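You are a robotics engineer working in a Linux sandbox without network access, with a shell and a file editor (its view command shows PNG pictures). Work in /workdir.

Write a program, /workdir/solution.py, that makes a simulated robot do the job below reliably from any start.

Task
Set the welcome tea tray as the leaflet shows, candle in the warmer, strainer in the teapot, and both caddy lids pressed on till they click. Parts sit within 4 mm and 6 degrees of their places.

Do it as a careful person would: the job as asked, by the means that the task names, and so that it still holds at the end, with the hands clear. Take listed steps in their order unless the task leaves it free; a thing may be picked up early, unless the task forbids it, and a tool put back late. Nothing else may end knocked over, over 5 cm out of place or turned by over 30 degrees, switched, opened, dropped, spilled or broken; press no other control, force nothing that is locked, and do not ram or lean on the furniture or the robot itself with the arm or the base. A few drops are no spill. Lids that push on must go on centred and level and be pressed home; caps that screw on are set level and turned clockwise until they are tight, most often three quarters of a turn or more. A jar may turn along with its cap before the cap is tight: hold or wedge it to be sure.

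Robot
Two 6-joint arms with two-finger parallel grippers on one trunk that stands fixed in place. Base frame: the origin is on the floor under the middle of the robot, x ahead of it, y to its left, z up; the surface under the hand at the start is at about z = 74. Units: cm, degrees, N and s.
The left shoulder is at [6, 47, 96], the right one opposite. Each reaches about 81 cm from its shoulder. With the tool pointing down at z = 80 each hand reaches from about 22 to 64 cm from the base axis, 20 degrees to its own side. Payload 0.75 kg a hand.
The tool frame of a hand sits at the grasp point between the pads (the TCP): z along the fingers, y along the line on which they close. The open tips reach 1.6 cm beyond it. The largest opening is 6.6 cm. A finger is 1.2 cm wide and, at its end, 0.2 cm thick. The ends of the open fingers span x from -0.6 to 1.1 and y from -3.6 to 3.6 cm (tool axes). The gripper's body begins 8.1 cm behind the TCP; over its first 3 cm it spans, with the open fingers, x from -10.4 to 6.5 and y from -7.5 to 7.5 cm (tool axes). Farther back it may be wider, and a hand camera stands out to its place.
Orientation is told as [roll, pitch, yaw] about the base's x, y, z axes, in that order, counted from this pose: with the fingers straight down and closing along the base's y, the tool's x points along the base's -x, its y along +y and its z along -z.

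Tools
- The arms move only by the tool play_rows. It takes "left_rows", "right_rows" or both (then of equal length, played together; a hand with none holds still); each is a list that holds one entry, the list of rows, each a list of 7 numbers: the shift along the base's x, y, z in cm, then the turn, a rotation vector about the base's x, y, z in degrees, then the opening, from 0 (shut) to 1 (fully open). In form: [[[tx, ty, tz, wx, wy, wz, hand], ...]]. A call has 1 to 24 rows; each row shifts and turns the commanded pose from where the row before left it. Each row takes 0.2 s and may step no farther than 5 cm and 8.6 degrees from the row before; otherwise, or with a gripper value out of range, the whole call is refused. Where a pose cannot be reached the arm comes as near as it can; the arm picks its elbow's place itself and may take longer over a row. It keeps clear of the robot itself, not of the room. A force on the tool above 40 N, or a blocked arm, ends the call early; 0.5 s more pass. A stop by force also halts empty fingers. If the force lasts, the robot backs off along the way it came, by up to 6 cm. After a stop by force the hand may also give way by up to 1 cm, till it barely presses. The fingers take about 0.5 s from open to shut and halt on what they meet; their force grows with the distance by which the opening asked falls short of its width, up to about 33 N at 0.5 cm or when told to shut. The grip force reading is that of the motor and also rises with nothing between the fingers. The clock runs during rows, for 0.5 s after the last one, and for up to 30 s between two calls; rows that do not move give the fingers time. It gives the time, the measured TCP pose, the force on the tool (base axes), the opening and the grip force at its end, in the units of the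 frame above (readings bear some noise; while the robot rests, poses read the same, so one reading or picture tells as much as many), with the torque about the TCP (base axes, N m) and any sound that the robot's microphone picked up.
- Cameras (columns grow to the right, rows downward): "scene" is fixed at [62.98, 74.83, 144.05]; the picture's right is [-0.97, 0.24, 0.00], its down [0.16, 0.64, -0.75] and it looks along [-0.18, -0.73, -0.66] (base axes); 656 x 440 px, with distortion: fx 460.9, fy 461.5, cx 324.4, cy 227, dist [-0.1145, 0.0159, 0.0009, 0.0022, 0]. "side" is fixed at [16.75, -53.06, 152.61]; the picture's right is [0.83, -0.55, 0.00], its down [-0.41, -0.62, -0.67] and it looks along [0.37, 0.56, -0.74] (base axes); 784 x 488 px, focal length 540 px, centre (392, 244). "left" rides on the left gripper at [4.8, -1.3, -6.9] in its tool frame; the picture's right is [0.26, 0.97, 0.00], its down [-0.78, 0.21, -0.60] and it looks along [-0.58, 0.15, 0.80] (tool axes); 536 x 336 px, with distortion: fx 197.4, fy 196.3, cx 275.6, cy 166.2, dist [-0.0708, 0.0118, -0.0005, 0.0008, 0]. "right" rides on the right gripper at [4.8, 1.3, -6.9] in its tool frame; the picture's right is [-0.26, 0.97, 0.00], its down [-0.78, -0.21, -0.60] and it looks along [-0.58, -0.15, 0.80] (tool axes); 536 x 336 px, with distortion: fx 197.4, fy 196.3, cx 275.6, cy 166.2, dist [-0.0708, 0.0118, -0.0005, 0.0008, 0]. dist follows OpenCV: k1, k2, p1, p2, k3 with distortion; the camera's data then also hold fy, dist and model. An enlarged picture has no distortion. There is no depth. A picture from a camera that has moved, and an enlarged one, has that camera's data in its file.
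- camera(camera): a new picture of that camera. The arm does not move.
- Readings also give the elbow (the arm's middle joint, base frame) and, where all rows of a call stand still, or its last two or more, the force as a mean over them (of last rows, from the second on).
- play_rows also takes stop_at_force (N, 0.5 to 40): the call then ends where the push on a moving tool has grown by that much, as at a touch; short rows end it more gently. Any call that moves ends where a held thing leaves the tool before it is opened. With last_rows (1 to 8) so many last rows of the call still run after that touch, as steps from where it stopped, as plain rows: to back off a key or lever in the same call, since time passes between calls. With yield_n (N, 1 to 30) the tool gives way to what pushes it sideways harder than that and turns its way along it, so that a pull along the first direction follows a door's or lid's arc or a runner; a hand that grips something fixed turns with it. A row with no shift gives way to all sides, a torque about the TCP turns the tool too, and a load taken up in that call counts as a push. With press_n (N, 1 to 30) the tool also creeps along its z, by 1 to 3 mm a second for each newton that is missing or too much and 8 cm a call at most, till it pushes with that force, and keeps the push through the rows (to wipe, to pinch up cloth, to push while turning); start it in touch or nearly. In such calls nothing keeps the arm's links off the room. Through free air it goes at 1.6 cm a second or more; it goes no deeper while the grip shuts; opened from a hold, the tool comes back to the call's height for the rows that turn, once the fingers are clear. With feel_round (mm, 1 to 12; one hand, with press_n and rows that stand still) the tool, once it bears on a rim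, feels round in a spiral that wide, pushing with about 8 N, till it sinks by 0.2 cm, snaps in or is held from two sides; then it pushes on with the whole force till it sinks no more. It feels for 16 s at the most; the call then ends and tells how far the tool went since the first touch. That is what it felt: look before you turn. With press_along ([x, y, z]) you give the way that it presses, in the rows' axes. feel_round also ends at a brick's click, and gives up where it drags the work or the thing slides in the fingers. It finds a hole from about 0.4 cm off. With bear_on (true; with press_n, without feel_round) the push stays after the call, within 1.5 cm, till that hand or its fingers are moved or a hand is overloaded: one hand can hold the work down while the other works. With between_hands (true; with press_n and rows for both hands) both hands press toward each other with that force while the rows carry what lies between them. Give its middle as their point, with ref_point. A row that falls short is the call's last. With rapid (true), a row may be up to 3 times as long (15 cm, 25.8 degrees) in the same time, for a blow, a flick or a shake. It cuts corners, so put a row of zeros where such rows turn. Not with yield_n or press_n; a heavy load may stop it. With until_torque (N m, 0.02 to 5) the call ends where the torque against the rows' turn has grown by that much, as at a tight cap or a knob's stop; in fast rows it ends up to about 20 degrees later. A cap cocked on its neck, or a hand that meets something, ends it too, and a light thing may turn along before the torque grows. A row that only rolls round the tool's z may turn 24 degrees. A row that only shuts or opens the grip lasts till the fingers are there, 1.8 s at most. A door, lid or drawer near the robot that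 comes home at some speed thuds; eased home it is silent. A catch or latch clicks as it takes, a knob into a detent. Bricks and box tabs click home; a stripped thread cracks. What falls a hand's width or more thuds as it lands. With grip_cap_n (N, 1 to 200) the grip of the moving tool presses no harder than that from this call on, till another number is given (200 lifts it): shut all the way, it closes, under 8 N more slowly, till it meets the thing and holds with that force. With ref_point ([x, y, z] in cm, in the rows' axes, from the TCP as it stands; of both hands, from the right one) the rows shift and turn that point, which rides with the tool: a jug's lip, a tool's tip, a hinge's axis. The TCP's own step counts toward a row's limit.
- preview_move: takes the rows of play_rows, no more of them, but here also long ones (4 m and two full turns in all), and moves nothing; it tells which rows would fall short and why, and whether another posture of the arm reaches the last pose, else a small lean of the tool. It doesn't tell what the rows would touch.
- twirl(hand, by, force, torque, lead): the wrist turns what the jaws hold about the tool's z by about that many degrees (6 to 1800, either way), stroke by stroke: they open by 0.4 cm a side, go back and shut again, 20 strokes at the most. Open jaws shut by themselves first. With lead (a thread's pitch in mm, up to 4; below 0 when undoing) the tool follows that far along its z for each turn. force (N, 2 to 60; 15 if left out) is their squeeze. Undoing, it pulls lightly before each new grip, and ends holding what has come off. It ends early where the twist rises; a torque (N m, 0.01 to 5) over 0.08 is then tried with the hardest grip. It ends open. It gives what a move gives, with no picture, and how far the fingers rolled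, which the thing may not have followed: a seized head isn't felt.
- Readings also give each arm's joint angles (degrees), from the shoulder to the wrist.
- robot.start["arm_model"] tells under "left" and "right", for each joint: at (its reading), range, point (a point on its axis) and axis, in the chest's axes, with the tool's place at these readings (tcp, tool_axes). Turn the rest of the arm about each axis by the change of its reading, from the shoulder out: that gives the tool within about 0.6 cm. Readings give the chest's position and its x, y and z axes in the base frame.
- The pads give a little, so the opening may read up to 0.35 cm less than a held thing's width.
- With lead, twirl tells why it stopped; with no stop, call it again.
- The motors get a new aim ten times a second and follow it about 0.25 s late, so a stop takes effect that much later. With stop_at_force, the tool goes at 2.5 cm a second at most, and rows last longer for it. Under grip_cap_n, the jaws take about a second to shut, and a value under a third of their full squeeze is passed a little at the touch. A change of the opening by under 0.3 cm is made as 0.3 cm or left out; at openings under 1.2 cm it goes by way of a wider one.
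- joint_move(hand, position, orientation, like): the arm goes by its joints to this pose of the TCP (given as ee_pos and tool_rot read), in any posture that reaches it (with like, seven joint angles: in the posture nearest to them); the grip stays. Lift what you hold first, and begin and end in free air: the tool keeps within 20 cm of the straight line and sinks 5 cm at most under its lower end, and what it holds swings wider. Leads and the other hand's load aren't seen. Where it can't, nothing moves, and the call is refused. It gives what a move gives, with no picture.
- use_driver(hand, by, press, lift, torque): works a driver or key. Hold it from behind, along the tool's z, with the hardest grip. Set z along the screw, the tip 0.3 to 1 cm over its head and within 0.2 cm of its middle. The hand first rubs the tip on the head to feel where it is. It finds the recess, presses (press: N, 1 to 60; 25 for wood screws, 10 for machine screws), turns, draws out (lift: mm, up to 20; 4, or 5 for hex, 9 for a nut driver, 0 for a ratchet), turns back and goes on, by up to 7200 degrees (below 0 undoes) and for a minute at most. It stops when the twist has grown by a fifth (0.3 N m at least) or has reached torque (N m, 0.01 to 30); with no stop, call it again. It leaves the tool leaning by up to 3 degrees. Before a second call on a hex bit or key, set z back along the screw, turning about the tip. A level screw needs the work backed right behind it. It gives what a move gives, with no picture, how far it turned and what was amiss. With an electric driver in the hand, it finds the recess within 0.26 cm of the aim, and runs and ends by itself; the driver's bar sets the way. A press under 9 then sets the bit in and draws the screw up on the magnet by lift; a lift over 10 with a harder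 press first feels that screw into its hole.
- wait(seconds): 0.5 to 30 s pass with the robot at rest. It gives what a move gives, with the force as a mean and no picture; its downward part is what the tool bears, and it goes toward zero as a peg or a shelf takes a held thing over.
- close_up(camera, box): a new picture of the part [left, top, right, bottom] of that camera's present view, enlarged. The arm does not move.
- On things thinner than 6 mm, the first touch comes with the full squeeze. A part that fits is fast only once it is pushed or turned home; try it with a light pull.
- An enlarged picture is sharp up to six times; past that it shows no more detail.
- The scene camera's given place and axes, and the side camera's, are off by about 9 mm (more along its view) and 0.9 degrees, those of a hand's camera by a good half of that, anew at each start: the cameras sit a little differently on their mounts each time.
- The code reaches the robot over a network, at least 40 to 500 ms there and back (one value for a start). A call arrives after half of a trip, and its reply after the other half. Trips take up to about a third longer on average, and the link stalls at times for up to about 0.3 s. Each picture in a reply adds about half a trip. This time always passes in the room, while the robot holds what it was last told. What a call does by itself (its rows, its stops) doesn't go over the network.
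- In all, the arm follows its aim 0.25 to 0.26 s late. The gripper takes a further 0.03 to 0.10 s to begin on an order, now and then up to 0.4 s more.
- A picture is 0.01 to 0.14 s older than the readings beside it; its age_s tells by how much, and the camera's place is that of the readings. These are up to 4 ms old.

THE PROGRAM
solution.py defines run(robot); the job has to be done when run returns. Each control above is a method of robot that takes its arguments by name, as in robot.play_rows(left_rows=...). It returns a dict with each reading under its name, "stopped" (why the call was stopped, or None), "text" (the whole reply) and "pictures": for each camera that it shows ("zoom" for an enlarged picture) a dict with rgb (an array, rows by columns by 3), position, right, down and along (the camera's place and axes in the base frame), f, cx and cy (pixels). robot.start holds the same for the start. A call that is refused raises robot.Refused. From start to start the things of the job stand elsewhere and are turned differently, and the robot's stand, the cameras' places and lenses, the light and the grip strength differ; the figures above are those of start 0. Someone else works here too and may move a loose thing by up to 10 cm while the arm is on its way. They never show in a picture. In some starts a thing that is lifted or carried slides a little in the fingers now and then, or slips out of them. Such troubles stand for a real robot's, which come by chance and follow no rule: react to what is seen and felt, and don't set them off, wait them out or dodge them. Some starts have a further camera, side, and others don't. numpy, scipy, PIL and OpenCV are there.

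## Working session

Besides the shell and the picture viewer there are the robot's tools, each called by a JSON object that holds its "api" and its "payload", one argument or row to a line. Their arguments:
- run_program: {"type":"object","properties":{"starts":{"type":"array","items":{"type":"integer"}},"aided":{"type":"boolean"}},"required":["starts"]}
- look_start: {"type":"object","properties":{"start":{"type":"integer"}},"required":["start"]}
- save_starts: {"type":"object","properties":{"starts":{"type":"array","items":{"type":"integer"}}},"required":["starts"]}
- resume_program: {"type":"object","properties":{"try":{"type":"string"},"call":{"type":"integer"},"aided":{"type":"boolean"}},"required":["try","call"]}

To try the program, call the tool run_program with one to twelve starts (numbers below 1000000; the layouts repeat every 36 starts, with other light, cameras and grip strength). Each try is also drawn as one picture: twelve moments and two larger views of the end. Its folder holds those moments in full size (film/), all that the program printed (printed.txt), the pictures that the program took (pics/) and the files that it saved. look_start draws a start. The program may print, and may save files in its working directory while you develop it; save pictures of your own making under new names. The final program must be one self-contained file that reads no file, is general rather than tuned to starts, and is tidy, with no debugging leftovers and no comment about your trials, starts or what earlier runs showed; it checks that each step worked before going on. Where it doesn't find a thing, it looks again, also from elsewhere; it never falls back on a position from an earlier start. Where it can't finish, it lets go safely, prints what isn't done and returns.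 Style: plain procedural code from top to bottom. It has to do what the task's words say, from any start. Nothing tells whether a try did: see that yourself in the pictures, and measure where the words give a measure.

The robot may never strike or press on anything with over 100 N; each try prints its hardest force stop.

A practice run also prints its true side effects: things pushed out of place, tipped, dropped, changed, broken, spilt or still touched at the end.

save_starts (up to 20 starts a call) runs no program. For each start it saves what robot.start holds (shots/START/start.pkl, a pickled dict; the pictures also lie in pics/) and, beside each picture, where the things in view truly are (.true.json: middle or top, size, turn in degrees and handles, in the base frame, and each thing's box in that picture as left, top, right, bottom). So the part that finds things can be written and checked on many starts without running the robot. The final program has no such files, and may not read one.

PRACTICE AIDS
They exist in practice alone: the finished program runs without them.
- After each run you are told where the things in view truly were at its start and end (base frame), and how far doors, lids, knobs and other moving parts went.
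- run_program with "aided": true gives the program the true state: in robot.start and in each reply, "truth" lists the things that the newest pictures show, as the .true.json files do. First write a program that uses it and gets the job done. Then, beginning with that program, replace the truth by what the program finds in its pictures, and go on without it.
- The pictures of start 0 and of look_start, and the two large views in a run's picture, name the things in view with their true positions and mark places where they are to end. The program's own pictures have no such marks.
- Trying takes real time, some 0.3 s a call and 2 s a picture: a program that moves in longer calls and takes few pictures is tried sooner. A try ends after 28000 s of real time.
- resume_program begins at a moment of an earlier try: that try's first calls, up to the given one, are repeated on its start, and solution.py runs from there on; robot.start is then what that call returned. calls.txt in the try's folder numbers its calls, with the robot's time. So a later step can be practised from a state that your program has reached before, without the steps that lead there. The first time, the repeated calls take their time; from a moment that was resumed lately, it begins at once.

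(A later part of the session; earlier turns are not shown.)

View /workdir/pics/m416.png

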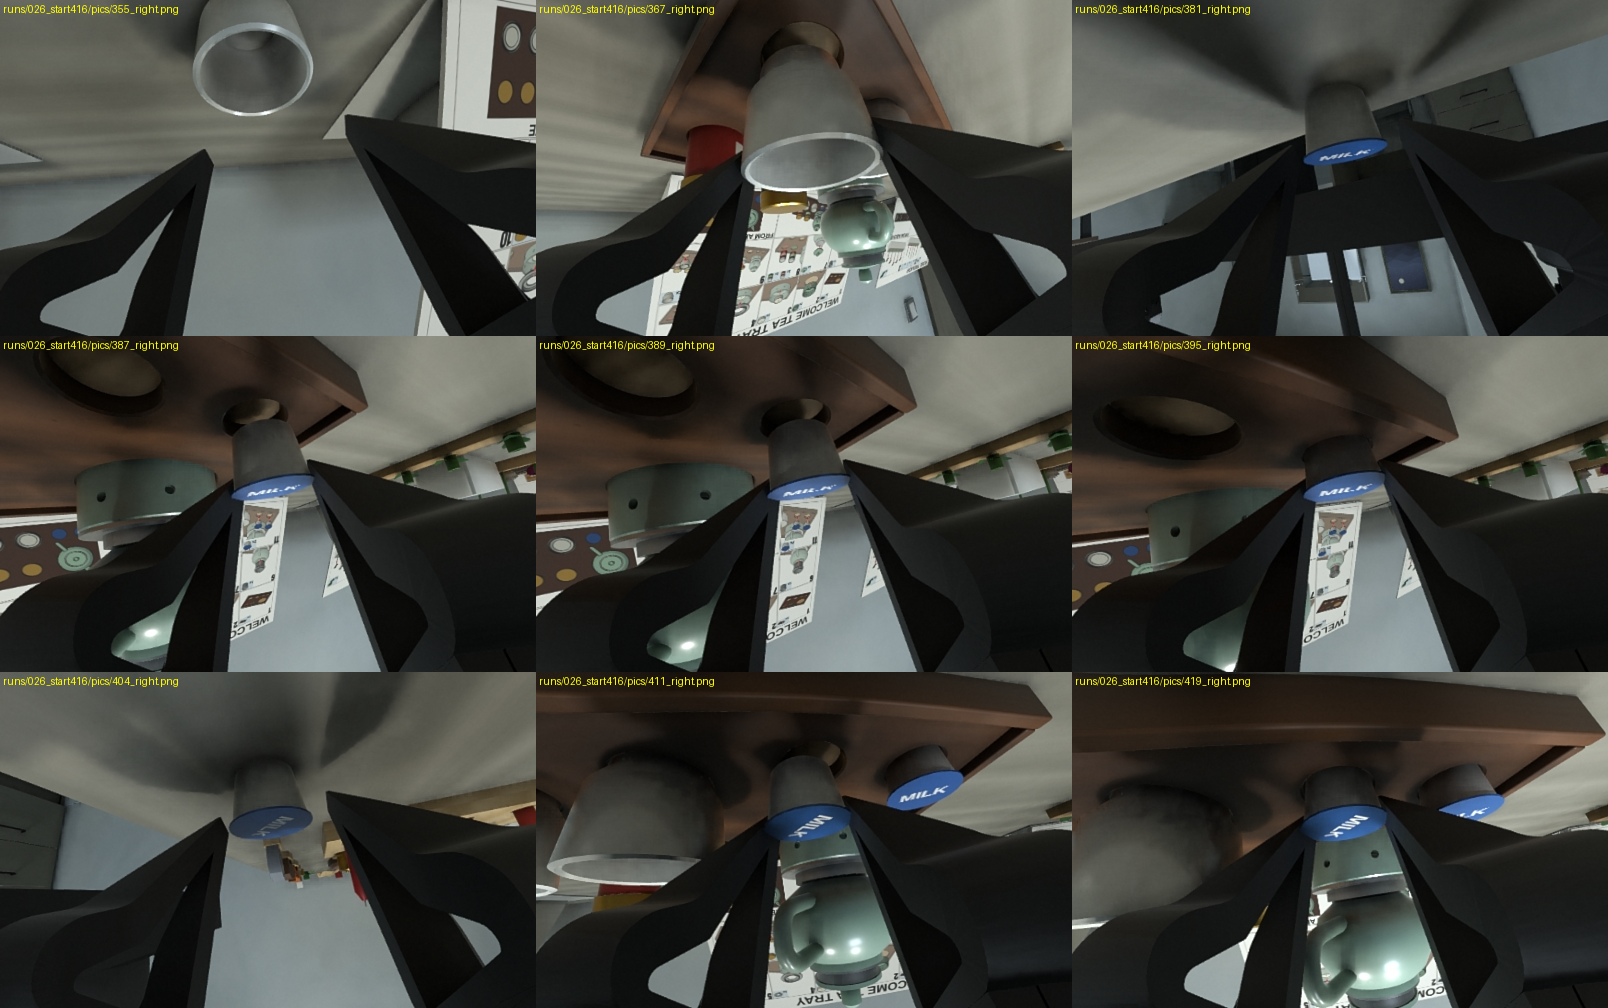

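{"api": "run_program", "payload": {
  "starts": [442,451,460,461,462,463,464,466,467,433,437,446]
}}

```text
start 442: the program ran to its end; ended at 780 s after 418 calls; force stops 0; side effects: none; picture: runs/027_start442/film.png
truly, at the start (base frame, cm): welcome tea tray middle [50.8, 11.0, 75.0], turned -90.0 degrees; teapot warmer middle [31.5, 38.9, 76.1], turned -127.0 degrees; warmer candle middle [35.2, 19.2, 74.8], turned -112.0 degrees; steel warmer ring middle [45.4, 33.0, 74.8], turned 83.0 degrees; green teapot middle [57.8, 35.7, 77.7], turned 91.0 degrees; tea strainer middle [33.2, 11.3, 76.5], turned -106.0 degrees; teapot lid middle [31.8, -3.2, 75.5], turned 148.0 degrees; white tea cup middle [59.9, -14.6, 76.6], turned 51.0 degrees; white tea cup middle [72.4, -16.8, 76.6], turned -138.0 degrees; milk portion middle [30.3, -18.2, 75.2], turned -64.0 degrees; milk portion middle [37.9, -25.1, 75.2], turned 57.0 degrees; green tea caddy middle [49.8, -20.9, 77.0], turned -7.0 degrees; red tea caddy middle [65.5, 11.1, 77.0], turned 113.0 degrees; caddy lid middle [39.0, -15.8, 74.8], turned 158.0 degrees; caddy lid middle [47.3, -10.4, 74.8], turned -154.0 degrees; thin red candle middle [39.3, -34.0, 77.9], turned 90.0 degrees
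truly, at the end (base frame, cm): welcome tea tray middle [50.8, 11.0, 75.0], turned -90.0 degrees; teapot warmer middle [54.5, 18.9, 76.7], turned 148.0 degrees; warmer candle middle [54.6, 18.9, 75.8], turned -82.0 degrees; steel warmer ring middle [54.5, 18.9, 79.0], turned 40.0 degrees; green teapot middle [54.0, 18.7, 82.7], turned -150.0 degrees; tea strainer middle [54.3, 19.1, 84.9], turned -86.0 degrees; teapot lid middle [54.4, 19.1, 88.3], turned 178.0 degrees; white tea cup middle [45.6, 9.0, 77.2], turned 77.0 degrees; white tea cup middle [45.6, 1.2, 77.2], turned -68.0 degrees; milk portion middle [44.7, 21.8, 75.9], turned 47.0 degrees; milk portion middle [44.7, 16.2, 75.9], turned -152.0 degrees; green tea caddy middle [55.9, 8.0, 77.6], turned 87.0 degrees; red tea caddy middle [55.8, 1.0, 77.6], turned 85.0 degrees; caddy lid middle [55.8, 1.0, 80.3], turned -180.0 degrees; caddy lid middle [55.9, 8.0, 80.3], turned -94.0 degrees; leaf sprig middle [40.3, 52.0, 76.4], turned -90.0 degrees
The tray is set.

start 451: the program ran to its end; ended at 937 s after 475 calls; force stops 0; side effects: none; picture: runs/027_start451/film.png
truly, at the start (base frame, cm): welcome tea tray middle [61.2, -4.3, 75.0], turned 96.0 degrees; teapot warmer middle [34.8, 25.0, 76.1], turned -1.0 degrees; warmer candle middle [41.9, -18.3, 74.8], turned -75.0 degrees; steel warmer ring middle [46.9, 23.4, 74.8], turned 6.0 degrees; green teapot middle [65.7, 22.3, 77.7], turned 76.0 degrees; tea strainer middle [42.9, 0.8, 76.5], turned 49.0 degrees; teapot lid middle [37.5, 10.1, 75.5], turned 160.0 degrees; white tea cup middle [78.1, -36.5, 76.6], turned -134.0 degrees; white tea cup middle [61.2, -39.2, 76.6], turned 72.0 degrees; milk portion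 middle [35.6, -13.6, 75.2], turned -78.0 degrees; milk portion middle [53.5, -42.9, 75.2], turned 116.0 degrees; green tea caddy middle [44.9, -41.6, 77.0], turned 63.0 degrees; red tea caddy middle [51.2, -33.7, 77.0], turned 163.0 degrees; caddy lid middle [63.6, -28.4, 74.8], turned -55.0 degrees; caddy lid middle [37.6, -28.3, 74.8], turned -141.0 degrees; leaf sprig middle [39.3, 37.0, 76.4], turned -96.0 degrees
truly, at the end (base frame, cm): welcome tea tray middle [53.7, -0.7, 75.0], turned 71.0 degrees; teapot warmer middle [47.8, -7.2, 76.7], turned -115.0 degrees; warmer candle middle [47.9, -7.1, 75.8], turned -79.0 degrees; steel warmer ring middle [47.8, -7.2, 79.0], turned -56.0 degrees; green teapot middle [48.4, -7.1, 82.7], turned 12.0 degrees; tea strainer middle [47.7, -7.1, 84.9], turned 62.0 degrees; teapot lid middle [47.7, -7.1, 88.3], turned 141.0 degrees; white tea cup middle [61.8, 6.9, 77.2], turned -158.0 degrees; white tea cup middle [59.3, -0.5, 77.2], turned 108.0 degrees; milk portion middle [56.1, -13.0, 75.9], turned -37.0 degrees; milk portion middle [57.9, -7.6, 75.9], turned -62.0 degrees; green tea caddy middle [50.0, 3.7, 77.6], turned 140.0 degrees; red tea caddy middle [52.2, 10.4, 77.6], turned 133.0 degrees; caddy lid middle [52.2, 10.4, 80.3], turned 37.0 degrees; caddy lid middle [50.0, 3.7, 80.3], turned -50.0 degrees; thin red candle middle [44.3, -49.0, 77.9], turned 90.0 degrees
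The tray is set.

start 460: the program ran to its end; ended at 899 s after 477 calls; force stops 0; side effects: none; picture: runs/027_start460/film.png
truly, at the start (base frame, cm): welcome tea tray middle [56.5, -8.7, 75.0], turned -91.0 degrees; teapot warmer middle [38.0, 18.9, 76.1], turned -175.0 degrees; warmer candle middle [41.6, 3.8, 74.8], turned 56.0 degrees; steel warmer ring middle [50.6, 17.3, 74.8], turned 64.0 degrees; green teapot middle [63.7, 17.6, 77.7], turned 88.0 degrees; tea strainer middle [39.8, -4.6, 76.5], turned -26.0 degrees; teapot lid middle [33.6, 8.8, 75.5], turned 76.0 degrees; white tea cup middle [36.4, -16.8, 76.6], turned -27.0 degrees; white tea cup middle [65.3, -32.6, 76.6], turned -155.0 degrees; milk portion middle [42.3, -34.9, 75.2], turned 113.0 degrees; milk portion middle [40.4, -42.2, 75.2], turned -113.0 degrees; green tea caddy middle [38.8, -25.6, 77.0], turned 4.0 degrees; red tea caddy middle [53.0, -30.5, 77.0], turned -1.0 degrees; caddy lid middle [51.4, -44.8, 74.8], turned 157.0 degrees; caddy lid middle [70.6, -43.4, 74.8], turned 110.0 degrees; thin red candle middle [44.3, -54.0, 77.9], turned 90.0 degrees
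truly, at the end (base frame, cm): welcome tea tray middle [52.7, -10.7, 75.0], turned -67.0 degrees; teapot warmer middle [53.0, -2.0, 76.7], turned 131.0 degrees; warmer candle middle [53.1, -2.0, 75.8], turned -5.0 degrees; steel warmer ring middle [53.1, -1.9, 79.0], turned 20.0 degrees; green teapot middle [52.9, -2.4, 82.7], turned -128.0 degrees; tea strainer middle [53.2, -1.9, 84.9], turned -14.0 degrees; teapot lid middle [53.1, -1.9, 88.3], turned 59.0 degrees; white tea cup middle [48.7, -14.5, 77.2], turned -30.0 degrees; white tea cup middle [51.7, -21.7, 77.2], turned -107.0 degrees; milk portion middle [42.9, -3.1, 75.9], turned 135.0 degrees; milk portion middle [45.1, -8.3, 75.9], turned -111.0 degrees; green tea caddy middle [58.5, -11.6, 77.6], turned 42.0 degrees; red tea caddy middle [61.2, -18.0, 77.6], turned 7.0 degrees; caddy lid middle [58.5, -11.6, 80.3], turned -111.0 degrees; caddy lid middle [61.2, -18.0, 80.3], turned 166.0 degrees; thin red candle middle [44.3, -54.0, 77.9], turned 90.0 degrees
The tray is set.

start 461: the program ran to its end; ended at 724 s after 367 calls; force stops 0; side effects: none; picture: runs/027_start461/film.png
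truly, at the start (base frame, cm): welcome tea tray middle [54.9, 4.6, 75.0], turned -85.0 degrees; teapot warmer middle [32.4, 32.7, 76.1], turned -127.0 degrees; warmer candle middle [33.1, 20.1, 74.8], turned 70.0 degrees; steel warmer ring middle [46.6, 31.7, 74.8], turned 118.0 degrees; green teapot middle [66.2, 32.8, 77.7], turned 173.0 degrees; tea strainer middle [35.8, -1.2, 76.5], turned -88.0 degrees; teapot lid middle [33.2, -11.0, 75.5], turned -89.0 degrees; white tea cup middle [50.1, -31.4, 76.6], turned -104.0 degrees; white tea cup middle [68.7, -26.1, 76.6], turned 8.0 degrees; milk portion middle [39.9, -23.1, 75.2], turned 153.0 degrees; milk portion middle [41.6, -15.6, 75.2], turned 169.0 degrees; green tea caddy middle [58.5, -17.5, 77.0], turned 58.0 degrees; red tea caddy middle [32.1, -20.3, 77.0], turned -40.0 degrees; caddy lid middle [49.3, -21.1, 74.8], turned -169.0 degrees; caddy lid middle [39.3, -30.0, 74.8], turned 8.0 degrees; wooden elephant middle [32.1, -39.5, 76.0], turned -96.0 degrees
truly, at the end (base frame, cm): welcome tea tray middle [54.9, 4.6, 75.0], turned -85.0 degrees; teapot warmer middle [57.7, 12.9, 76.7], turned 173.0 degrees; warmer candle middle [57.7, 12.8, 75.8], turned 86.0 degrees; steel warmer ring middle [57.6, 12.8, 79.0], turned 76.0 degrees; green teapot middle [57.1, 12.6, 82.7], turned -145.0 degrees; tea strainer middle [57.6, 12.9, 84.9], turned -64.0 degrees; teapot lid middle [57.5, 12.8, 88.3], turned -54.0 degrees; white tea cup middle [50.6, -5.7, 77.2], turned 7.0 degrees; white tea cup middle [49.9, 2.1, 77.2], turned 23.0 degrees; milk portion middle [48.2, 9.1, 75.9], turned -146.0 degrees; milk portion middle [47.7, 14.7, 75.9], turned -90.0 degrees; green tea caddy middle [60.2, 2.1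, 77.6], turned 128.0 degrees; red tea caddy middle [60.8, -4.9, 77.6], turned 87.0 degrees; caddy lid middle [60.8, -4.9, 80.3], turned -94.0 degrees; caddy lid middle [60.2, 2.1, 80.3], turned 118.0 degrees; thin red candle middle [39.3, -39.0, 77.9], turned 90.0 degrees
The tray is set.

start 462: the program ran to its end; ended at 932 s after 567 calls; force stops 0; side effects: none; picture: runs/027_start462/film.png
truly, at the start (base frame, cm): welcome tea tray middle [57.6, -2.7, 75.0], turned -89.0 degrees; teapot warmer middle [37.5, 12.2, 76.1], turned 80.0 degrees; warmer candle middle [32.9, -13.1, 74.8], turned -32.0 degrees; steel warmer ring middle [50.1, 20.5, 74.8], turned 77.0 degrees; green teapot middle [63.9, 21.7, 77.7], turned 96.0 degrees; tea strainer middle [40.6, -15.4, 76.5], turned 176.0 degrees; teapot lid middle [38.4, -37.8, 75.5], turned -75.0 degrees; white tea cup middle [65.8, -41.3, 76.6], turned 136.0 degrees; white tea cup middle [59.0, -32.1, 76.6], turned -8.0 degrees; milk portion middle [39.3, -25.2, 75.2], turned -71.0 degrees; milk portion middle [41.1, -3.7, 75.2], turned 62.0 degrees; green tea caddy middle [54.0, -40.2, 77.0], turned -60.0 degrees; red tea caddy middle [55.6, -22.7, 77.0], turned -168.0 degrees; caddy lid middle [64.4, -23.0, 74.8], turned 99.0 degrees; caddy lid middle [51.3, -32.1, 74.8], turned 174.0 degrees; thin red candle middle [44.3, -49.0, 77.9], turned 90.0 degrees
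truly, at the end (base frame, cm): welcome tea tray middle [54.0, -0.7, 75.0], turned -81.0 degrees; teapot warmer middle [56.3, 7.8, 76.7], turned 73.0 degrees; warmer candle middle [56.3, 7.8, 75.8], turned 22.0 degrees; steel warmer ring middle [56.2, 7.9, 79.0], turned 49.0 degrees; green teapot middle [55.8, 7.6, 82.7], turned -141.0 degrees; tea strainer middle [56.3, 7.9, 84.9], turned -160.0 degrees; teapot lid middle [56.4, 7.9, 88.3], turned -64.0 degrees; white tea cup middle [50.4, -11.2, 77.2], turned -135.0 degrees; white tea cup middle [49.2, -3.5, 77.2], turned 20.0 degrees; milk portion middle [47.1, 3.5, 75.9], turned 176.0 degrees; milk portion middle [46.3, 9.0, 75.9], turned 46.0 degrees; green tea caddy middle [59.4, -2.9, 77.6], turned 45.0 degrees; red tea caddy middle [60.6, -9.8, 77.6], turned -150.0 degrees; caddy lid middle [59.4, -2.9, 80.3], turned 146.0 degrees; caddy lid middle [60.6, -9.8, 80.3], turned -172.0 degrees; thin red candle middle [44.3, -49.2, 77.9], turned 89.0 degrees
the left arm was stopped in row 8 (left hand): the held thing left the tool; the commanded pose is now the measured one
the left arm was stopped in row 5 (left hand): the held thing left the tool; the commanded pose is now the measured one
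the right arm was stopped in row 5 (right hand): the held thing left the tool; the commanded pose is now the measured one
the right arm was stopped in row 5 (right hand): the held thing left the tool; the commanded pose is now the measured one
the right arm was stopped in row 5 (right hand): the held thing left the tool; the commanded pose is now the measured one
the right arm was stopped in row 4 (right hand): the held thing left the tool; the commanded pose is now the measured one
The tray is set.

start 463: the program ran to its end; ended at 928 s after 497 calls; force stops 0; side effects: none; picture: runs/027_start463/film.png
truly, at the start (base frame, cm): welcome tea tray middle [51.2, 2.6, 75.0], turned -94.0 degrees; teapot warmer middle [31.1, 19.7, 76.1], turned -51.0 degrees; warmer candle middle [31.5, -18.2, 74.8], turned 98.0 degrees; steel warmer ring middle [46.9, 27.9, 74.8], turned 146.0 degrees; green teapot middle [61.0, 28.0, 77.7], turned 85.0 degrees; tea strainer middle [33.4, 7.6, 76.5], turned 25.0 degrees; teapot lid middle [31.9, -2.1, 75.5], turned 90.0 degrees; white tea cup middle [73.4, -25.2, 76.6], turned 26.0 degrees; white tea cup middle [48.9, -31.6, 76.6], turned 75.0 degrees; milk portion middle [29.2, -24.3, 75.2], turned -147.0 degrees; milk portion middle [31.7, -34.1, 75.2], turned -155.0 degrees; green tea caddy middle [42.9, -18.7, 77.0], turned -14.0 degrees; red tea caddy middle [58.3, -34.2, 77.0], turned -7.0 degrees; caddy lid middle [66.9, -16.6, 74.8], turned -10.0 degrees; caddy lid middle [38.4, -27.1, 74.8], turned -76.0 degrees; leaf sprig middle [40.3, 42.0, 76.4], turned -90.0 degrees
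truly, at the end (base frame, cm): welcome tea tray middle [51.2, 2.6, 75.0], turned -94.0 degrees; teapot warmer middle [55.4, 10.4, 76.7], turned -5.0 degrees; warmer candle middle [55.5, 10.4, 75.8], turned 33.0 degrees; steel warmer ring middle [55.4, 10.2, 79.0], turned 108.0 degrees; green teapot middle [54.9, 10.1, 82.7], turned -152.0 degrees; tea strainer middle [55.3, 10.4, 84.9], turned 46.0 degrees; teapot lid middle [55.3, 10.5, 88.3], turned 146.0 degrees; white tea cup middle [45.4, -6.8, 77.2], turned 25.0 degrees; white tea cup middle [45.9, 1.0, 77.2], turned 106.0 degrees; milk portion middle [45.3, 8.2, 75.9], turned 63.0 degrees; milk portion middle [45.7, 13.8, 75.9], turned -81.0 degrees; green tea caddy middle [56.0, -0.7, 77.6], turned 56.0 degrees; red tea caddy middle [55.5, -7.7, 77.6], turned 28.0 degrees; caddy lid middle [56.0, -0.7, 80.3], turned 10.0 degrees; caddy lid middle [55.5, -7.7, 80.3], turned -36.0 degrees; thin red candle middle [39.3, -44.0, 77.9], turned 90.0 degrees
The tray is set.

start 464: the program ran to its end; ended at 690 s after 418 calls; force stops 0; side effects: none; picture: runs/027_start464/film.png
truly, at the start (base frame, cm): welcome tea tray middle [52.4, -9.8, 75.0], turned -87.0 degrees; teapot warmer middle [33.9, 7.9, 76.1], turned 67.0 degrees; warmer candle middle [43.9, 22.5, 74.8], turned 47.0 degrees; steel warmer ring middle [46.6, 13.5, 74.8], turned 90.0 degrees; green teapot middle [59.3, 16.4, 77.7], turned 100.0 degrees; tea strainer middle [32.4, -10.0, 76.5], turned 160.0 degrees; teapot lid middle [28.0, -19.2, 75.5], turned 177.0 degrees; white tea cup middle [52.5, -36.2, 76.6], turned 96.0 degrees; white tea cup middle [74.1, -33.0, 76.6], turned 125.0 degrees; milk portion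 middle [32.9, -28.6, 75.2], turned 89.0 degrees; milk portion middle [29.2, -38.4, 75.2], turned 108.0 degrees; green tea caddy middle [35.3, -19.6, 77.0], turned 150.0 degrees; red tea caddy middle [41.7, -29.0, 77.0], turned -99.0 degrees; caddy lid middle [41.4, -45.3, 74.8], turned 132.0 degrees; caddy lid middle [40.5, -36.5, 74.8], turned 5.0 degrees; leaf sprig middle [34.3, 32.0, 76.4], turned -96.0 degrees
truly, at the end (base frame, cm): welcome tea tray middle [48.8, -10.4, 75.0], turned -79.0 degrees; teapot warmer middle [50.8, -1.9, 76.7], turned 31.0 degrees; warmer candle middle [50.8, -1.9, 75.8], turned -66.0 degrees; steel warmer ring middle [50.8, -2.0, 79.0], turned 112.0 degrees; green teapot middle [50.3, -2.3, 82.7], turned -139.0 degrees; tea strainer middle [50.7, -1.9, 84.9], turned 169.0 degrees; teapot lid middle [50.8, -1.9, 88.3], turned 75.0 degrees; white tea cup middle [44.1, -13.3, 77.2], turned 126.0 degrees; white tea cup middle [45.6, -21.0, 77.2], turned -129.0 degrees; milk portion middle [40.7, -0.9, 75.9], turned 85.0 degrees; milk portion middle [41.8, -6.4, 75.9], turned -60.0 degrees; green tea caddy middle [54.3, -12.4, 77.6], turned 171.0 degrees; red tea caddy middle [55.6, -19.2, 77.6], turned -74.0 degrees; caddy lid middle [55.6, -19.2, 80.3], turned -121.0 degrees; caddy lid middle [54.3, -12.4, 80.3], turned 32.0 degrees; thin red candle middle [39.3, -54.0, 77.9], turned 90.0 degrees
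The tray is set.

start 466: the program ran to its end; ended at 631 s after 391 calls; force stops 1, the hardest at 40 N; side effects: none; picture: runs/027_start466/film.png
truly, at the start (base frame, cm): welcome tea tray middle [51.1, 1.3, 75.0], turned -87.0 degrees; teapot warmer middle [31.7, 28.3, 76.1], turned -32.0 degrees; warmer candle middle [29.2, 17.1, 74.8], turned -35.0 degrees; steel warmer ring middle [46.3, 26.7, 74.8], turned 42.0 degrees; green teapot middle [59.3, 27.6, 77.7], turned 90.0 degrees; tea strainer middle [33.6, 8.4, 76.5], turned -82.0 degrees; teapot lid middle [34.4, -13.9, 75.5], turned 37.0 degrees; white tea cup middle [56.1, -19.6, 76.6], turned 99.0 degrees; white tea cup middle [69.7, -25.1, 76.6], turned -61.0 degrees; milk portion middle [37.5, -29.6, 75.2], turned -59.0 degrees; milk portion middle [34.8, -0.4, 75.2], turned 138.0 degrees; green tea caddy middle [46.9, -18.7, 77.0], turned 160.0 degrees; red tea caddy middle [36.4, -22.2, 77.0], turned -82.0 degrees; caddy lid middle [30.6, -28.7, 74.8], turned -179.0 degrees; caddy lid middle [67.7, -36.1, 74.8], turned 99.0 degrees; thin red candle middle [39.3, -44.0, 77.9], turned 90.0 degrees
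truly, at the end (base frame, cm): welcome tea tray middle [51.1, 1.3, 75.0], turned -87.0 degrees; teapot warmer middle [54.3, 9.6, 76.7], turned 69.0 degrees; warmer candle middle [54.2, 9.5, 75.8], turned -48.0 degrees; steel warmer ring middle [54.4, 9.7, 79.0], turned 1.0 degrees; green teapot middle [53.9, 9.4, 82.7], turned -147.0 degrees; tea strainer middle [54.4, 9.6, 84.9], turned -50.0 degrees; teapot lid middle [54.4, 9.6, 88.3], turned 69.0 degrees; white tea cup middle [46.0, -0.9, 77.2], turned 121.0 degrees; white tea cup middle [46.3, -8.7, 77.2], turned -44.0 degrees; milk portion middle [44.7, 6.2, 75.9], turned 22.0 degrees; milk portion middle [44.3, 11.7, 75.9], turned 150.0 degrees; green tea caddy middle [56.2, -1.5, 77.6], turned -148.0 degrees; red tea caddy middle [56.6, -8.4, 77.6], turned -67.0 degrees; caddy lid middle [56.2, -1.5, 80.3], turned -47.0 degrees; caddy lid middle [56.6, -8.4, 80.3], turned -179.0 degrees; thin red candle middle [39.3, -44.0, 77.9], turned 90.0 degrees
the right arm was stopped in row 5 (right hand): the force on the tool passed its limit at 40 N (the readings are from after the stop); the commanded pose is now the measured one
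The tray is set.

start 467: the program ran to its end; ended at 1017 s after 540 calls; force stops 0; side effects: none; picture: runs/027_start467/film.png
truly, at the start (base frame, cm): welcome tea tray middle [54.2, 0.3, 75.0], turned 91.0 degrees; teapot warmer middle [34.3, 23.5, 76.1], turned 90.0 degrees; warmer candle middle [34.7, 32.9, 74.8], turned -123.0 degrees; steel warmer ring middle [45.9, 26.3, 74.8], turned 97.0 degrees; green teapot middle [58.9, 25.6, 77.7], turned 100.0 degrees; tea strainer middle [34.2, 2.4, 76.5], turned 99.0 degrees; teapot lid middle [36.7, -6.8, 75.5], turned -53.0 degrees; white tea cup middle [35.9, -17.0, 76.6], turned 110.0 degrees; white tea cup middle [63.4, -19.0, 76.6], turned -2.0 degrees; milk portion middle [30.3, 10.2, 75.2], turned -124.0 degrees; milk portion middle [46.3, -28.1, 75.2], turned -50.0 degrees; green tea caddy middle [59.3, -33.7, 77.0], turned 176.0 degrees; red tea caddy middle [54.2, -21.2, 77.0], turned -152.0 degrees; caddy lid middle [33.9, -36.0, 74.8], turned -22.0 degrees; caddy lid middle [42.4, -36.5, 74.8], turned 48.0 degrees; leaf sprig middle [40.3, 42.0, 76.4], turned -90.0 degrees
truly, at the end (base frame, cm): welcome tea tray middle [52.1, -0.7, 75.0], turned 83.0 degrees; teapot warmer middle [47.5, -8.3, 76.7], turned -24.0 degrees; warmer candle middle [47.6, -8.3, 75.8], turned 44.0 degrees; steel warmer ring middle [47.5, -8.3, 79.0], turned -13.0 degrees; green teapot middle [48.0, -8.1, 82.7], turned 23.0 degrees; tea strainer middle [47.4, -8.4, 84.9], turned 77.0 degrees; teapot lid middle [47.5, -8.4, 88.3], turned -20.0 degrees; white tea cup middle [57.5, 0.6, 77.2], turned 112.0 degrees; white tea cup middle [58.4, 8.4, 77.2], turned 41.0 degrees; milk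 portion middle [57.6, -6.7, 75.9], turned -151.0 degrees; milk portion middle [56.9, -12.3, 75.9], turned -18.0 degrees; green tea caddy middle [47.5, 2.9, 77.6], turned -150.0 degrees; red tea caddy middle [48.3, 9.8, 77.6], turned -176.0 degrees; caddy lid middle [48.3, 9.8, 80.3], turned 120.0 degrees; caddy lid middle [47.5, 2.9, 80.3], turned 133.0 degrees; thin red candle middle [39.3, -44.0, 77.9], turned 90.0 degrees
the warmer is not where it was
The tray is set.

start 433: the program ran to its end; ended at 561 s after 351 calls; force stops 0; side effects: none; picture: runs/027_start433/film.png
truly, at the start (base frame, cm): welcome tea tray middle [50.8, 6.0, 75.0], turned -90.0 degrees; teapot warmer middle [33.1, 34.7, 76.1], turned -159.0 degrees; warmer candle middle [36.4, 20.9, 74.8], turned 91.0 degrees; steel warmer ring middle [47.3, 30.7, 74.8], turned 91.0 degrees; green teapot middle [59.8, 30.7, 77.7], turned 87.0 degrees; tea strainer middle [31.8, 12.7, 76.5], turned -59.0 degrees; teapot lid middle [37.4, -13.8, 75.5], turned -166.0 degrees; white tea cup middle [54.3, -17.1, 76.6], turned 14.0 degrees; white tea cup middle [63.3, -25.2, 76.6], turned -171.0 degrees; milk portion middle [34.5, -5.9, 75.2], turned 132.0 degrees; milk portion middle [43.3, -21.6, 75.2], turned 2.0 degrees; green tea caddy middle [65.8, -2.6, 77.0], turned -97.0 degrees; red tea caddy middle [36.5, -22.1, 77.0], turned -44.0 degrees; caddy lid middle [45.9, -15.4, 74.8], turned -91.0 degrees; caddy lid middle [63.2, -15.4, 74.8], turned -41.0 degrees; thin red candle middle [39.3, -39.0, 77.9], turned 90.0 degrees
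truly, at the end (base frame, cm): welcome tea tray middle [50.8, 6.0, 75.0], turned -90.0 degrees; teapot warmer middle [54.4, 13.9, 76.7], turned 147.0 degrees; warmer candle middle [54.5, 13.9, 75.8], turned 102.0 degrees; steel warmer ring middle [54.5, 13.9, 79.0], turned 44.0 degrees; green teapot middle [54.1, 13.6, 82.7], turned -150.0 degrees; tea strainer middle [54.6, 13.8, 84.9], turned -45.0 degrees; teapot lid middle [54.5, 13.8, 88.3], turned -141.0 degrees; white tea cup middle [45.6, 4.0, 77.2], turned 34.0 degrees; white tea cup middle [45.6, -3.8, 77.2], turned -135.0 degrees; milk portion middle [44.7, 16.8, 75.9], turned 162.0 degrees; milk portion middle [44.6, 11.2, 75.9], turned 62.0 degrees; green tea caddy middle [55.8, 3.0, 77.6], turned -106.0 degrees; red tea caddy middle [55.8, -4.1, 77.6], turned 51.0 degrees; caddy lid middle [55.8, 3.0, 80.3], turned -7.0 degrees; caddy lid middle [55.8, -4.1, 80.3], turned -20.0 degrees; thin red candle middle [39.3, -39.0, 77.9], turned 90.0 degrees
The tray is set.

start 437: the program ran to its end; ended at 1066 s after 571 calls; force stops 0; side effects: none; picture: runs/027_start437/film.png
truly, at the start (base frame, cm): welcome tea tray middle [55.6, 13.0, 75.0], turned -87.0 degrees; teapot warmer middle [37.1, 36.0, 76.1], turned 116.0 degrees; warmer candle middle [36.5, 25.2, 74.8], turned -136.0 degrees; steel warmer ring middle [52.1, 35.6, 74.8], turned 176.0 degrees; green teapot middle [64.3, 37.6, 77.7], turned 90.0 degrees; tea strainer middle [35.9, 15.2, 76.5], turned 73.0 degrees; teapot lid middle [35.6, 5.6, 75.5], turned -32.0 degrees; white tea cup middle [72.7, -16.8, 76.6], turned -6.0 degrees; white tea cup middle [57.3, -23.0, 76.6], turned 115.0 degrees;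 milk portion middle [36.0, -3.9, 75.2], turned -113.0 degrees; milk portion middle [71.6, 16.8, 75.2], turned 137.0 degrees; green tea caddy middle [41.5, -12.9, 77.0], turned 23.0 degrees; red tea caddy middle [55.0, -11.2, 77.0], turned -26.0 degrees; caddy lid middle [65.5, -26.5, 74.8], turned -94.0 degrees; caddy lid middle [63.1, -10.0, 74.8], turned -98.0 degrees; wooden zebra middle [37.1, -56.9, 76.3], turned 85.0 degrees
truly, at the end (base frame, cm): welcome tea tray middle [55.6, 13.0, 75.0], turned -87.0 degrees; teapot warmer middle [58.9, 21.1, 76.7], turned 57.0 degrees; warmer candle middle [58.9, 21.1, 75.8], turned -133.0 degrees; steel warmer ring middle [58.8, 21.0, 79.0], turned 110.0 degrees; green teapot middle [58.3, 20.7, 82.7], turned -148.0 degrees; tea strainer middle [58.7, 21.0, 84.9], turned 85.0 degrees; teapot lid middle [58.6, 21.0, 88.3], turned -13.0 degrees; white tea cup middle [50.5, 10.7, 77.2], turned 48.0 degrees; white tea cup middle [50.9, 2.9, 77.2], turned -178.0 degrees; milk portion middle [49.3, 17.8, 75.9], turned -81.0 degrees; milk portion middle [49.0, 23.5, 75.9], turned 169.0 degrees; green tea caddy middle [60.7, 10.2, 77.6], turned 96.0 degrees; red tea caddy middle [61.1, 3.3, 77.6], turned 33.0 degrees; caddy lid middle [61.1, 3.3, 80.3], turned -1.0 degrees; caddy lid middle [60.7, 10.2, 80.3], turned -32.0 degrees; leaf sprig middle [39.3, 52.0, 76.4], turned -96.0 degrees
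The tray is set.

start 446: the program ran to its end; ended at 741 s after 422 calls; force stops 0; side effects: none; picture: runs/027_start446/film.png
truly, at the start (base frame, cm): welcome tea tray middle [48.7, 2.4, 75.0], turned -92.0 degrees; teapot warmer middle [30.6, 21.0, 76.1], turned 172.0 degrees; warmer candle middle [31.6, 33.1, 74.8], turned 41.0 degrees; steel warmer ring middle [44.2, 28.8, 74.8], turned -149.0 degrees; green teapot middle [61.0, 27.5, 77.7], turned 99.0 degrees; tea strainer middle [37.9, -22.9, 76.5], turned -81.0 degrees; teapot lid middle [31.4, 8.4, 75.5], turned -151.0 degrees; white tea cup middle [56.0, -18.0, 76.6], turned 73.0 degrees; white tea cup middle [47.2, -24.5, 76.6], turned 169.0 degrees; milk portion middle [30.9, -13.9, 75.2], turned -114.0 degrees; milk portion middle [33.1, -2.9, 75.2], turned 110.0 degrees; green tea caddy middle [30.2, -24.0, 77.0], turned 8.0 degrees; red tea caddy middle [59.6, -26.7, 77.0], turned 45.0 degrees; caddy lid middle [49.5, -33.6, 74.8], turned 164.0 degrees; caddy lid middle [31.8, -34.7, 74.8], turned -148.0 degrees; thin red candle middle [39.3, -44.0, 77.9], turned 90.0 degrees
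truly, at the end (base frame, cm): welcome tea tray middle [48.8, 2.4, 75.0], turned -92.0 degrees; teapot warmer middle [52.7, 10.3, 76.7], turned -132.0 degrees; warmer candle middle [52.7, 10.3, 75.8], turned -44.0 degrees; steel warmer ring middle [52.8, 10.3, 79.0], turned 163.0 degrees; green teapot middle [52.4, 10.1, 82.7], turned -152.0 degrees; tea strainer middle [52.7, 10.3, 84.9], turned -125.0 degrees; teapot lid middle [52.6, 10.3, 88.3], turned -148.0 degrees; white tea cup middle [43.3, -7.2, 77.2], turned 92.0 degrees; white tea cup middle [43.5, 0.6, 77.2], turned -167.0 degrees; milk portion middle [42.8, 7.8, 75.9], turned -80.0 degrees; milk portion middle [42.9, 13.3, 75.9], turned -159.0 degrees; green tea caddy middle [53.6, -0.7, 77.6], turned -88.0 degrees; red tea caddy middle [53.4, -7.8, 77.6], turned 64.0 degrees; caddy lid middle [53.4, -7.8, 80.3], turned -112.0 degrees; caddy lid middle [53.6, -0.7, 80.3], turned -15.0 degrees; thin red candle middle [39.3, -44.0, 77.9], turned 90.0 degrees
The tray is set.
```

```bash
cd /workdir && cp solution.py old/solution_027_final.py && cp -r src old/src_027 && head -3 e026.txt && cat ends3.py && cat > e027.txt <<'E'
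442 50.8 11.0 -90  54.5 18.9  54.5 18.9  54.0 18.7 -150  54.3 19.1  54.4 19.1  45.6 9.0 45.6 1.2  44.7 21.8 44.7 16.2  55.9 8.0 55.8 1.0
451 53.7 -0.7 71  47.8 -7.2  47.8 -7.2  48.4 -7.1 12  47.7 -7.1  47.7 -7.1  61.8 6.9 59.3 -0.5  56.1 -13.0 57.9 -7.6  50.0 3.7 52.2 10.4
460 52.7 -10.7 -67  53.0 -2.0  53.1 -1.9  52.9 -2.4 -128  53.2 -1.9  53.1 -1.9  48.7 -14.5 51.7 -21.7  42.9 -3.1 45.1 -8.3  58.5 -11.6 61.2 -18.0
461 54.9 4.6 -85  57.7 12.9  57.6 12.8  57.1 12.6 -145  57.6 12.9  57.5 12.8  50.6 -5.7 49.9 2.1  48.2 9.1 47.7 14.7  60.2 2.1 60.8 -4.9
462 54.0 -0.7 -81  56.3 7.8  56.2 7.9  55.8 7.6 -141  56.3 7.9  56.4 7.9  50.4 -11.2 49.2 -3.5  47.1 3.5 46.3 9.0  59.4 -2.9 60.6 -9.8
463 51.2 2.6 -94  55.4 10.4  55.4 10.2  54.9 10.1 -152  55.3 10.4  55.3 10.5  45.4 -6.8 45.9 1.0  45.3 8.2 45.7 13.8  56.0 -0.7 55.5 -7.7
464 48.8 -10.4 -79  50.8 -1.9  50.8 -2.0  50.3 -2.3 -139  50.7 -1.9  50.8 -1.9  44.1 -13.3 45.6 -21.0  40.7 -0.9 41.8 -6.4  54.3 -12.4 55.6 -19.2
466 51.1 1.3 -87  54.3 9.6  54.4 9.7  53.9 9.4 -147  54.4 9.6  54.4 9.6  46.0 -0.9 46.3 -8.7  44.7 6.2 44.3 11.7  56.2 -1.5 56.6 -8.4
467 52.1 -0.7 83  47.5 -8.3  47.5 -8.3  48.0 -8.1 23  47.4 -8.4  47.5 -8.4  57.5 0.6 58.4 8.4  57.6 -6.7 56.9 -12.3  47.5 2.9 48.3 9.8
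433 50.8 6.0 -90  54.4 13.9  54.5 13.9  54.1 13.6 -150  54.6 13.8  54.5 13.8  45.6 4.0 45.6 -3.8  44.7 16.8 44.6 11.2  55.8 3.0 55.8 -4.1
437 55.6 13.0 -87  58.9 21.1  58.8 21.0  58.3 20.7 -148  58.7 21.0  58.6 21.0  50.5 10.7 50.9 2.9  49.3 17.8 49.0 23.5  60.7 10.2 61.1 3.3
446 48.8 2.4 -92  52.7 10.3  52.8 10.3  52.4 10.1 -152  52.7 10.3  52.6 10.3  43.3 -7.2 43.5 0.6  42.8 7.8 42.9 13.3  53.6 -0.7 53.4 -7.8
E
python3 ends3.py e027.txt
```

```text
396 55.1 6.9 -85 58.1 15.1 58.1 15.1 57.6 14.8 -145 57.9 15.2 57.9 15.3 50.7 -3.3 50.0 4.5 48.4 11.6 48.1 17.2 60.2 4.3 60.9 -2.7
403 50.7 1.1 -86 53.9 9.3 54.0 9.3 53.6 9.1 -144 54.0 9.3 53.9 9.4 45.6 -1.2 46.1 -9.0 44.1 6.0 43.9 11.5 55.8 -1.6 56.3 -8.5
410 48.8 2.4 -92 52.7 10.3 52.8 10.3 52.3 10.0 -149 52.7 10.2 52.7 10.2 43.3 -7.3 43.6 0.5 42.8 7.7 43.0 13.3 53.7 -0.8 53.5 -7.8
# offsets from the leaflet's places, from the printed truth alone
# line: start tray(x y yaw) warmer ring teapot(x y yaw) strainer lid cup cup milk milk green red
import sys, numpy as np
P=dict(warmer=(-8.0,3.6),green=(3.0,5.0),red=(10.0,5.0),cups=[(2.0,-5.2),(9.8,-5.2)],milk=[(-10.8,-6.2),(-5.2,-6.2)])
for line in open(sys.argv[1]):
    w=line.split(); n=list(map(float,w[1:])); t=np.array(n[:2]); yaw=n[2]; r=n[3:]
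    pot=np.array(r[4:6])-.5*np.array([np.cos(np.radians(r[6])),np.sin(np.radians(r[6]))])
    pts=dict(warmer=r[0:2],ring=r[2:4],teapot=pot,strainer=r[7:9],lid=r[9:11],cupA=r[11:13],cupB=r[13:15],milkA=r[15:17],milkB=r[17:19],green=r[19:21],red=r[21:23])
    def offs(y):
        c,s=np.cos(np.radians(y)),np.sin(np.radians(y)); R=np.array([[c,s],[-s,c]]); o={}
        for k,p in pts.items():
            goals=P['cups'] if k[:3]=='cup' else P['milk'] if k[:4]=='milk' else [P.get(k,P['warmer'])]
            o[k]=min(np.linalg.norm(R@(np.array(p)-t)-g) for g in goals)
        return o
    y=min(np.arange(yaw-.5,yaw+.51,.05),key=lambda y:sum(v*v for k,v in offs(y).items() if k not in('ring','teapot','strainer','lid')))
    o=offs(y); print(w[0],' '.join('%s %.2f'%(k[:4],v) for k,v in o.items()),'| max %.2f turn %+.1f'%(max(o.values()),(r[6]-y+60+180)%360-180))
442 warm 0.11 ring 0.11 teap 0.03 stra 0.18 lid 0.12 cupA 0.02 cupB 0.05 milk 0.06 milk 0.08 gree 0.12 red 0.05 | max 0.18 turn +0.2
451 warm 0.11 ring 0.11 teap 0.21 stra 0.03 lid 0.03 cupA 0.03 cupB 0.04 milk 0.08 milk 0.02 gree 0.09 red 0.03 | max 0.21 turn +0.8
460 warm 0.08 ring 0.14 teap 0.25 stra 0.24 lid 0.14 cupA 0.05 cupB 0.07 milk 0.06 milk 0.12 gree 0.05 red 0.06 | max 0.25 turn -0.5
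461 warm 0.02 ring 0.16 teap 0.21 stra 0.12 lid 0.24 cupA 0.08 cupB 0.02 milk 0.09 milk 0.06 gree 0.04 red 0.04 | max 0.24 turn -0.5
462 warm 0.04 ring 0.18 teap 0.20 stra 0.14 lid 0.16 cupA 0.02 cupB 0.03 milk 0.04 milk 0.10 gree 0.02 red 0.11 | max 0.20 turn +0.1
463 warm 0.10 ring 0.16 teap 0.02 stra 0.06 lid 0.16 cupA 0.05 cupB 0.06 milk 0.06 milk 0.03 gree 0.03 red 0.03 | max 0.16 turn +1.8
464 warm 0.05 ring 0.14 teap 0.19 stra 0.13 lid 0.05 cupA 0.05 cupB 0.06 milk 0.06 milk 0.09 gree 0.03 red 0.08 | max 0.19 turn +0.2
466 warm 0.13 ring 0.25 teap 0.20 stra 0.17 lid 0.17 cupA 0.06 cupB 0.10 milk 0.05 milk 0.11 gree 0.07 red 0.04 | max 0.25 turn +0.2
467 warm 0.11 ring 0.11 teap 0.10 stra 0.25 lid 0.21 cupA 0.05 cupB 0.06 milk 0.08 milk 0.12 gree 0.01 red 0.08 | max 0.25 turn +0.1
433 warm 0.09 ring 0.11 teap 0.17 stra 0.25 lid 0.20 cupA 0.02 cupB 0.04 milk 0.07 milk 0.03 gree 0.02 red 0.09 | max 0.25 turn +0.2
437 warm 0.09 ring 0.16 teap 0.22 stra 0.20 lid 0.28 cupA 0.06 cupB 0.08 milk 0.17 milk 0.09 gree 0.05 red 0.07 | max 0.28 turn -0.6
446 warm 0.04 ring 0.14 teap 0.19 stra 0.04 lid 0.07 cupA 0.03 cupB 0.05 milk 0.02 milk 0.12 gree 0.12 red 0.08 | max 0.19 turn -0.1
```

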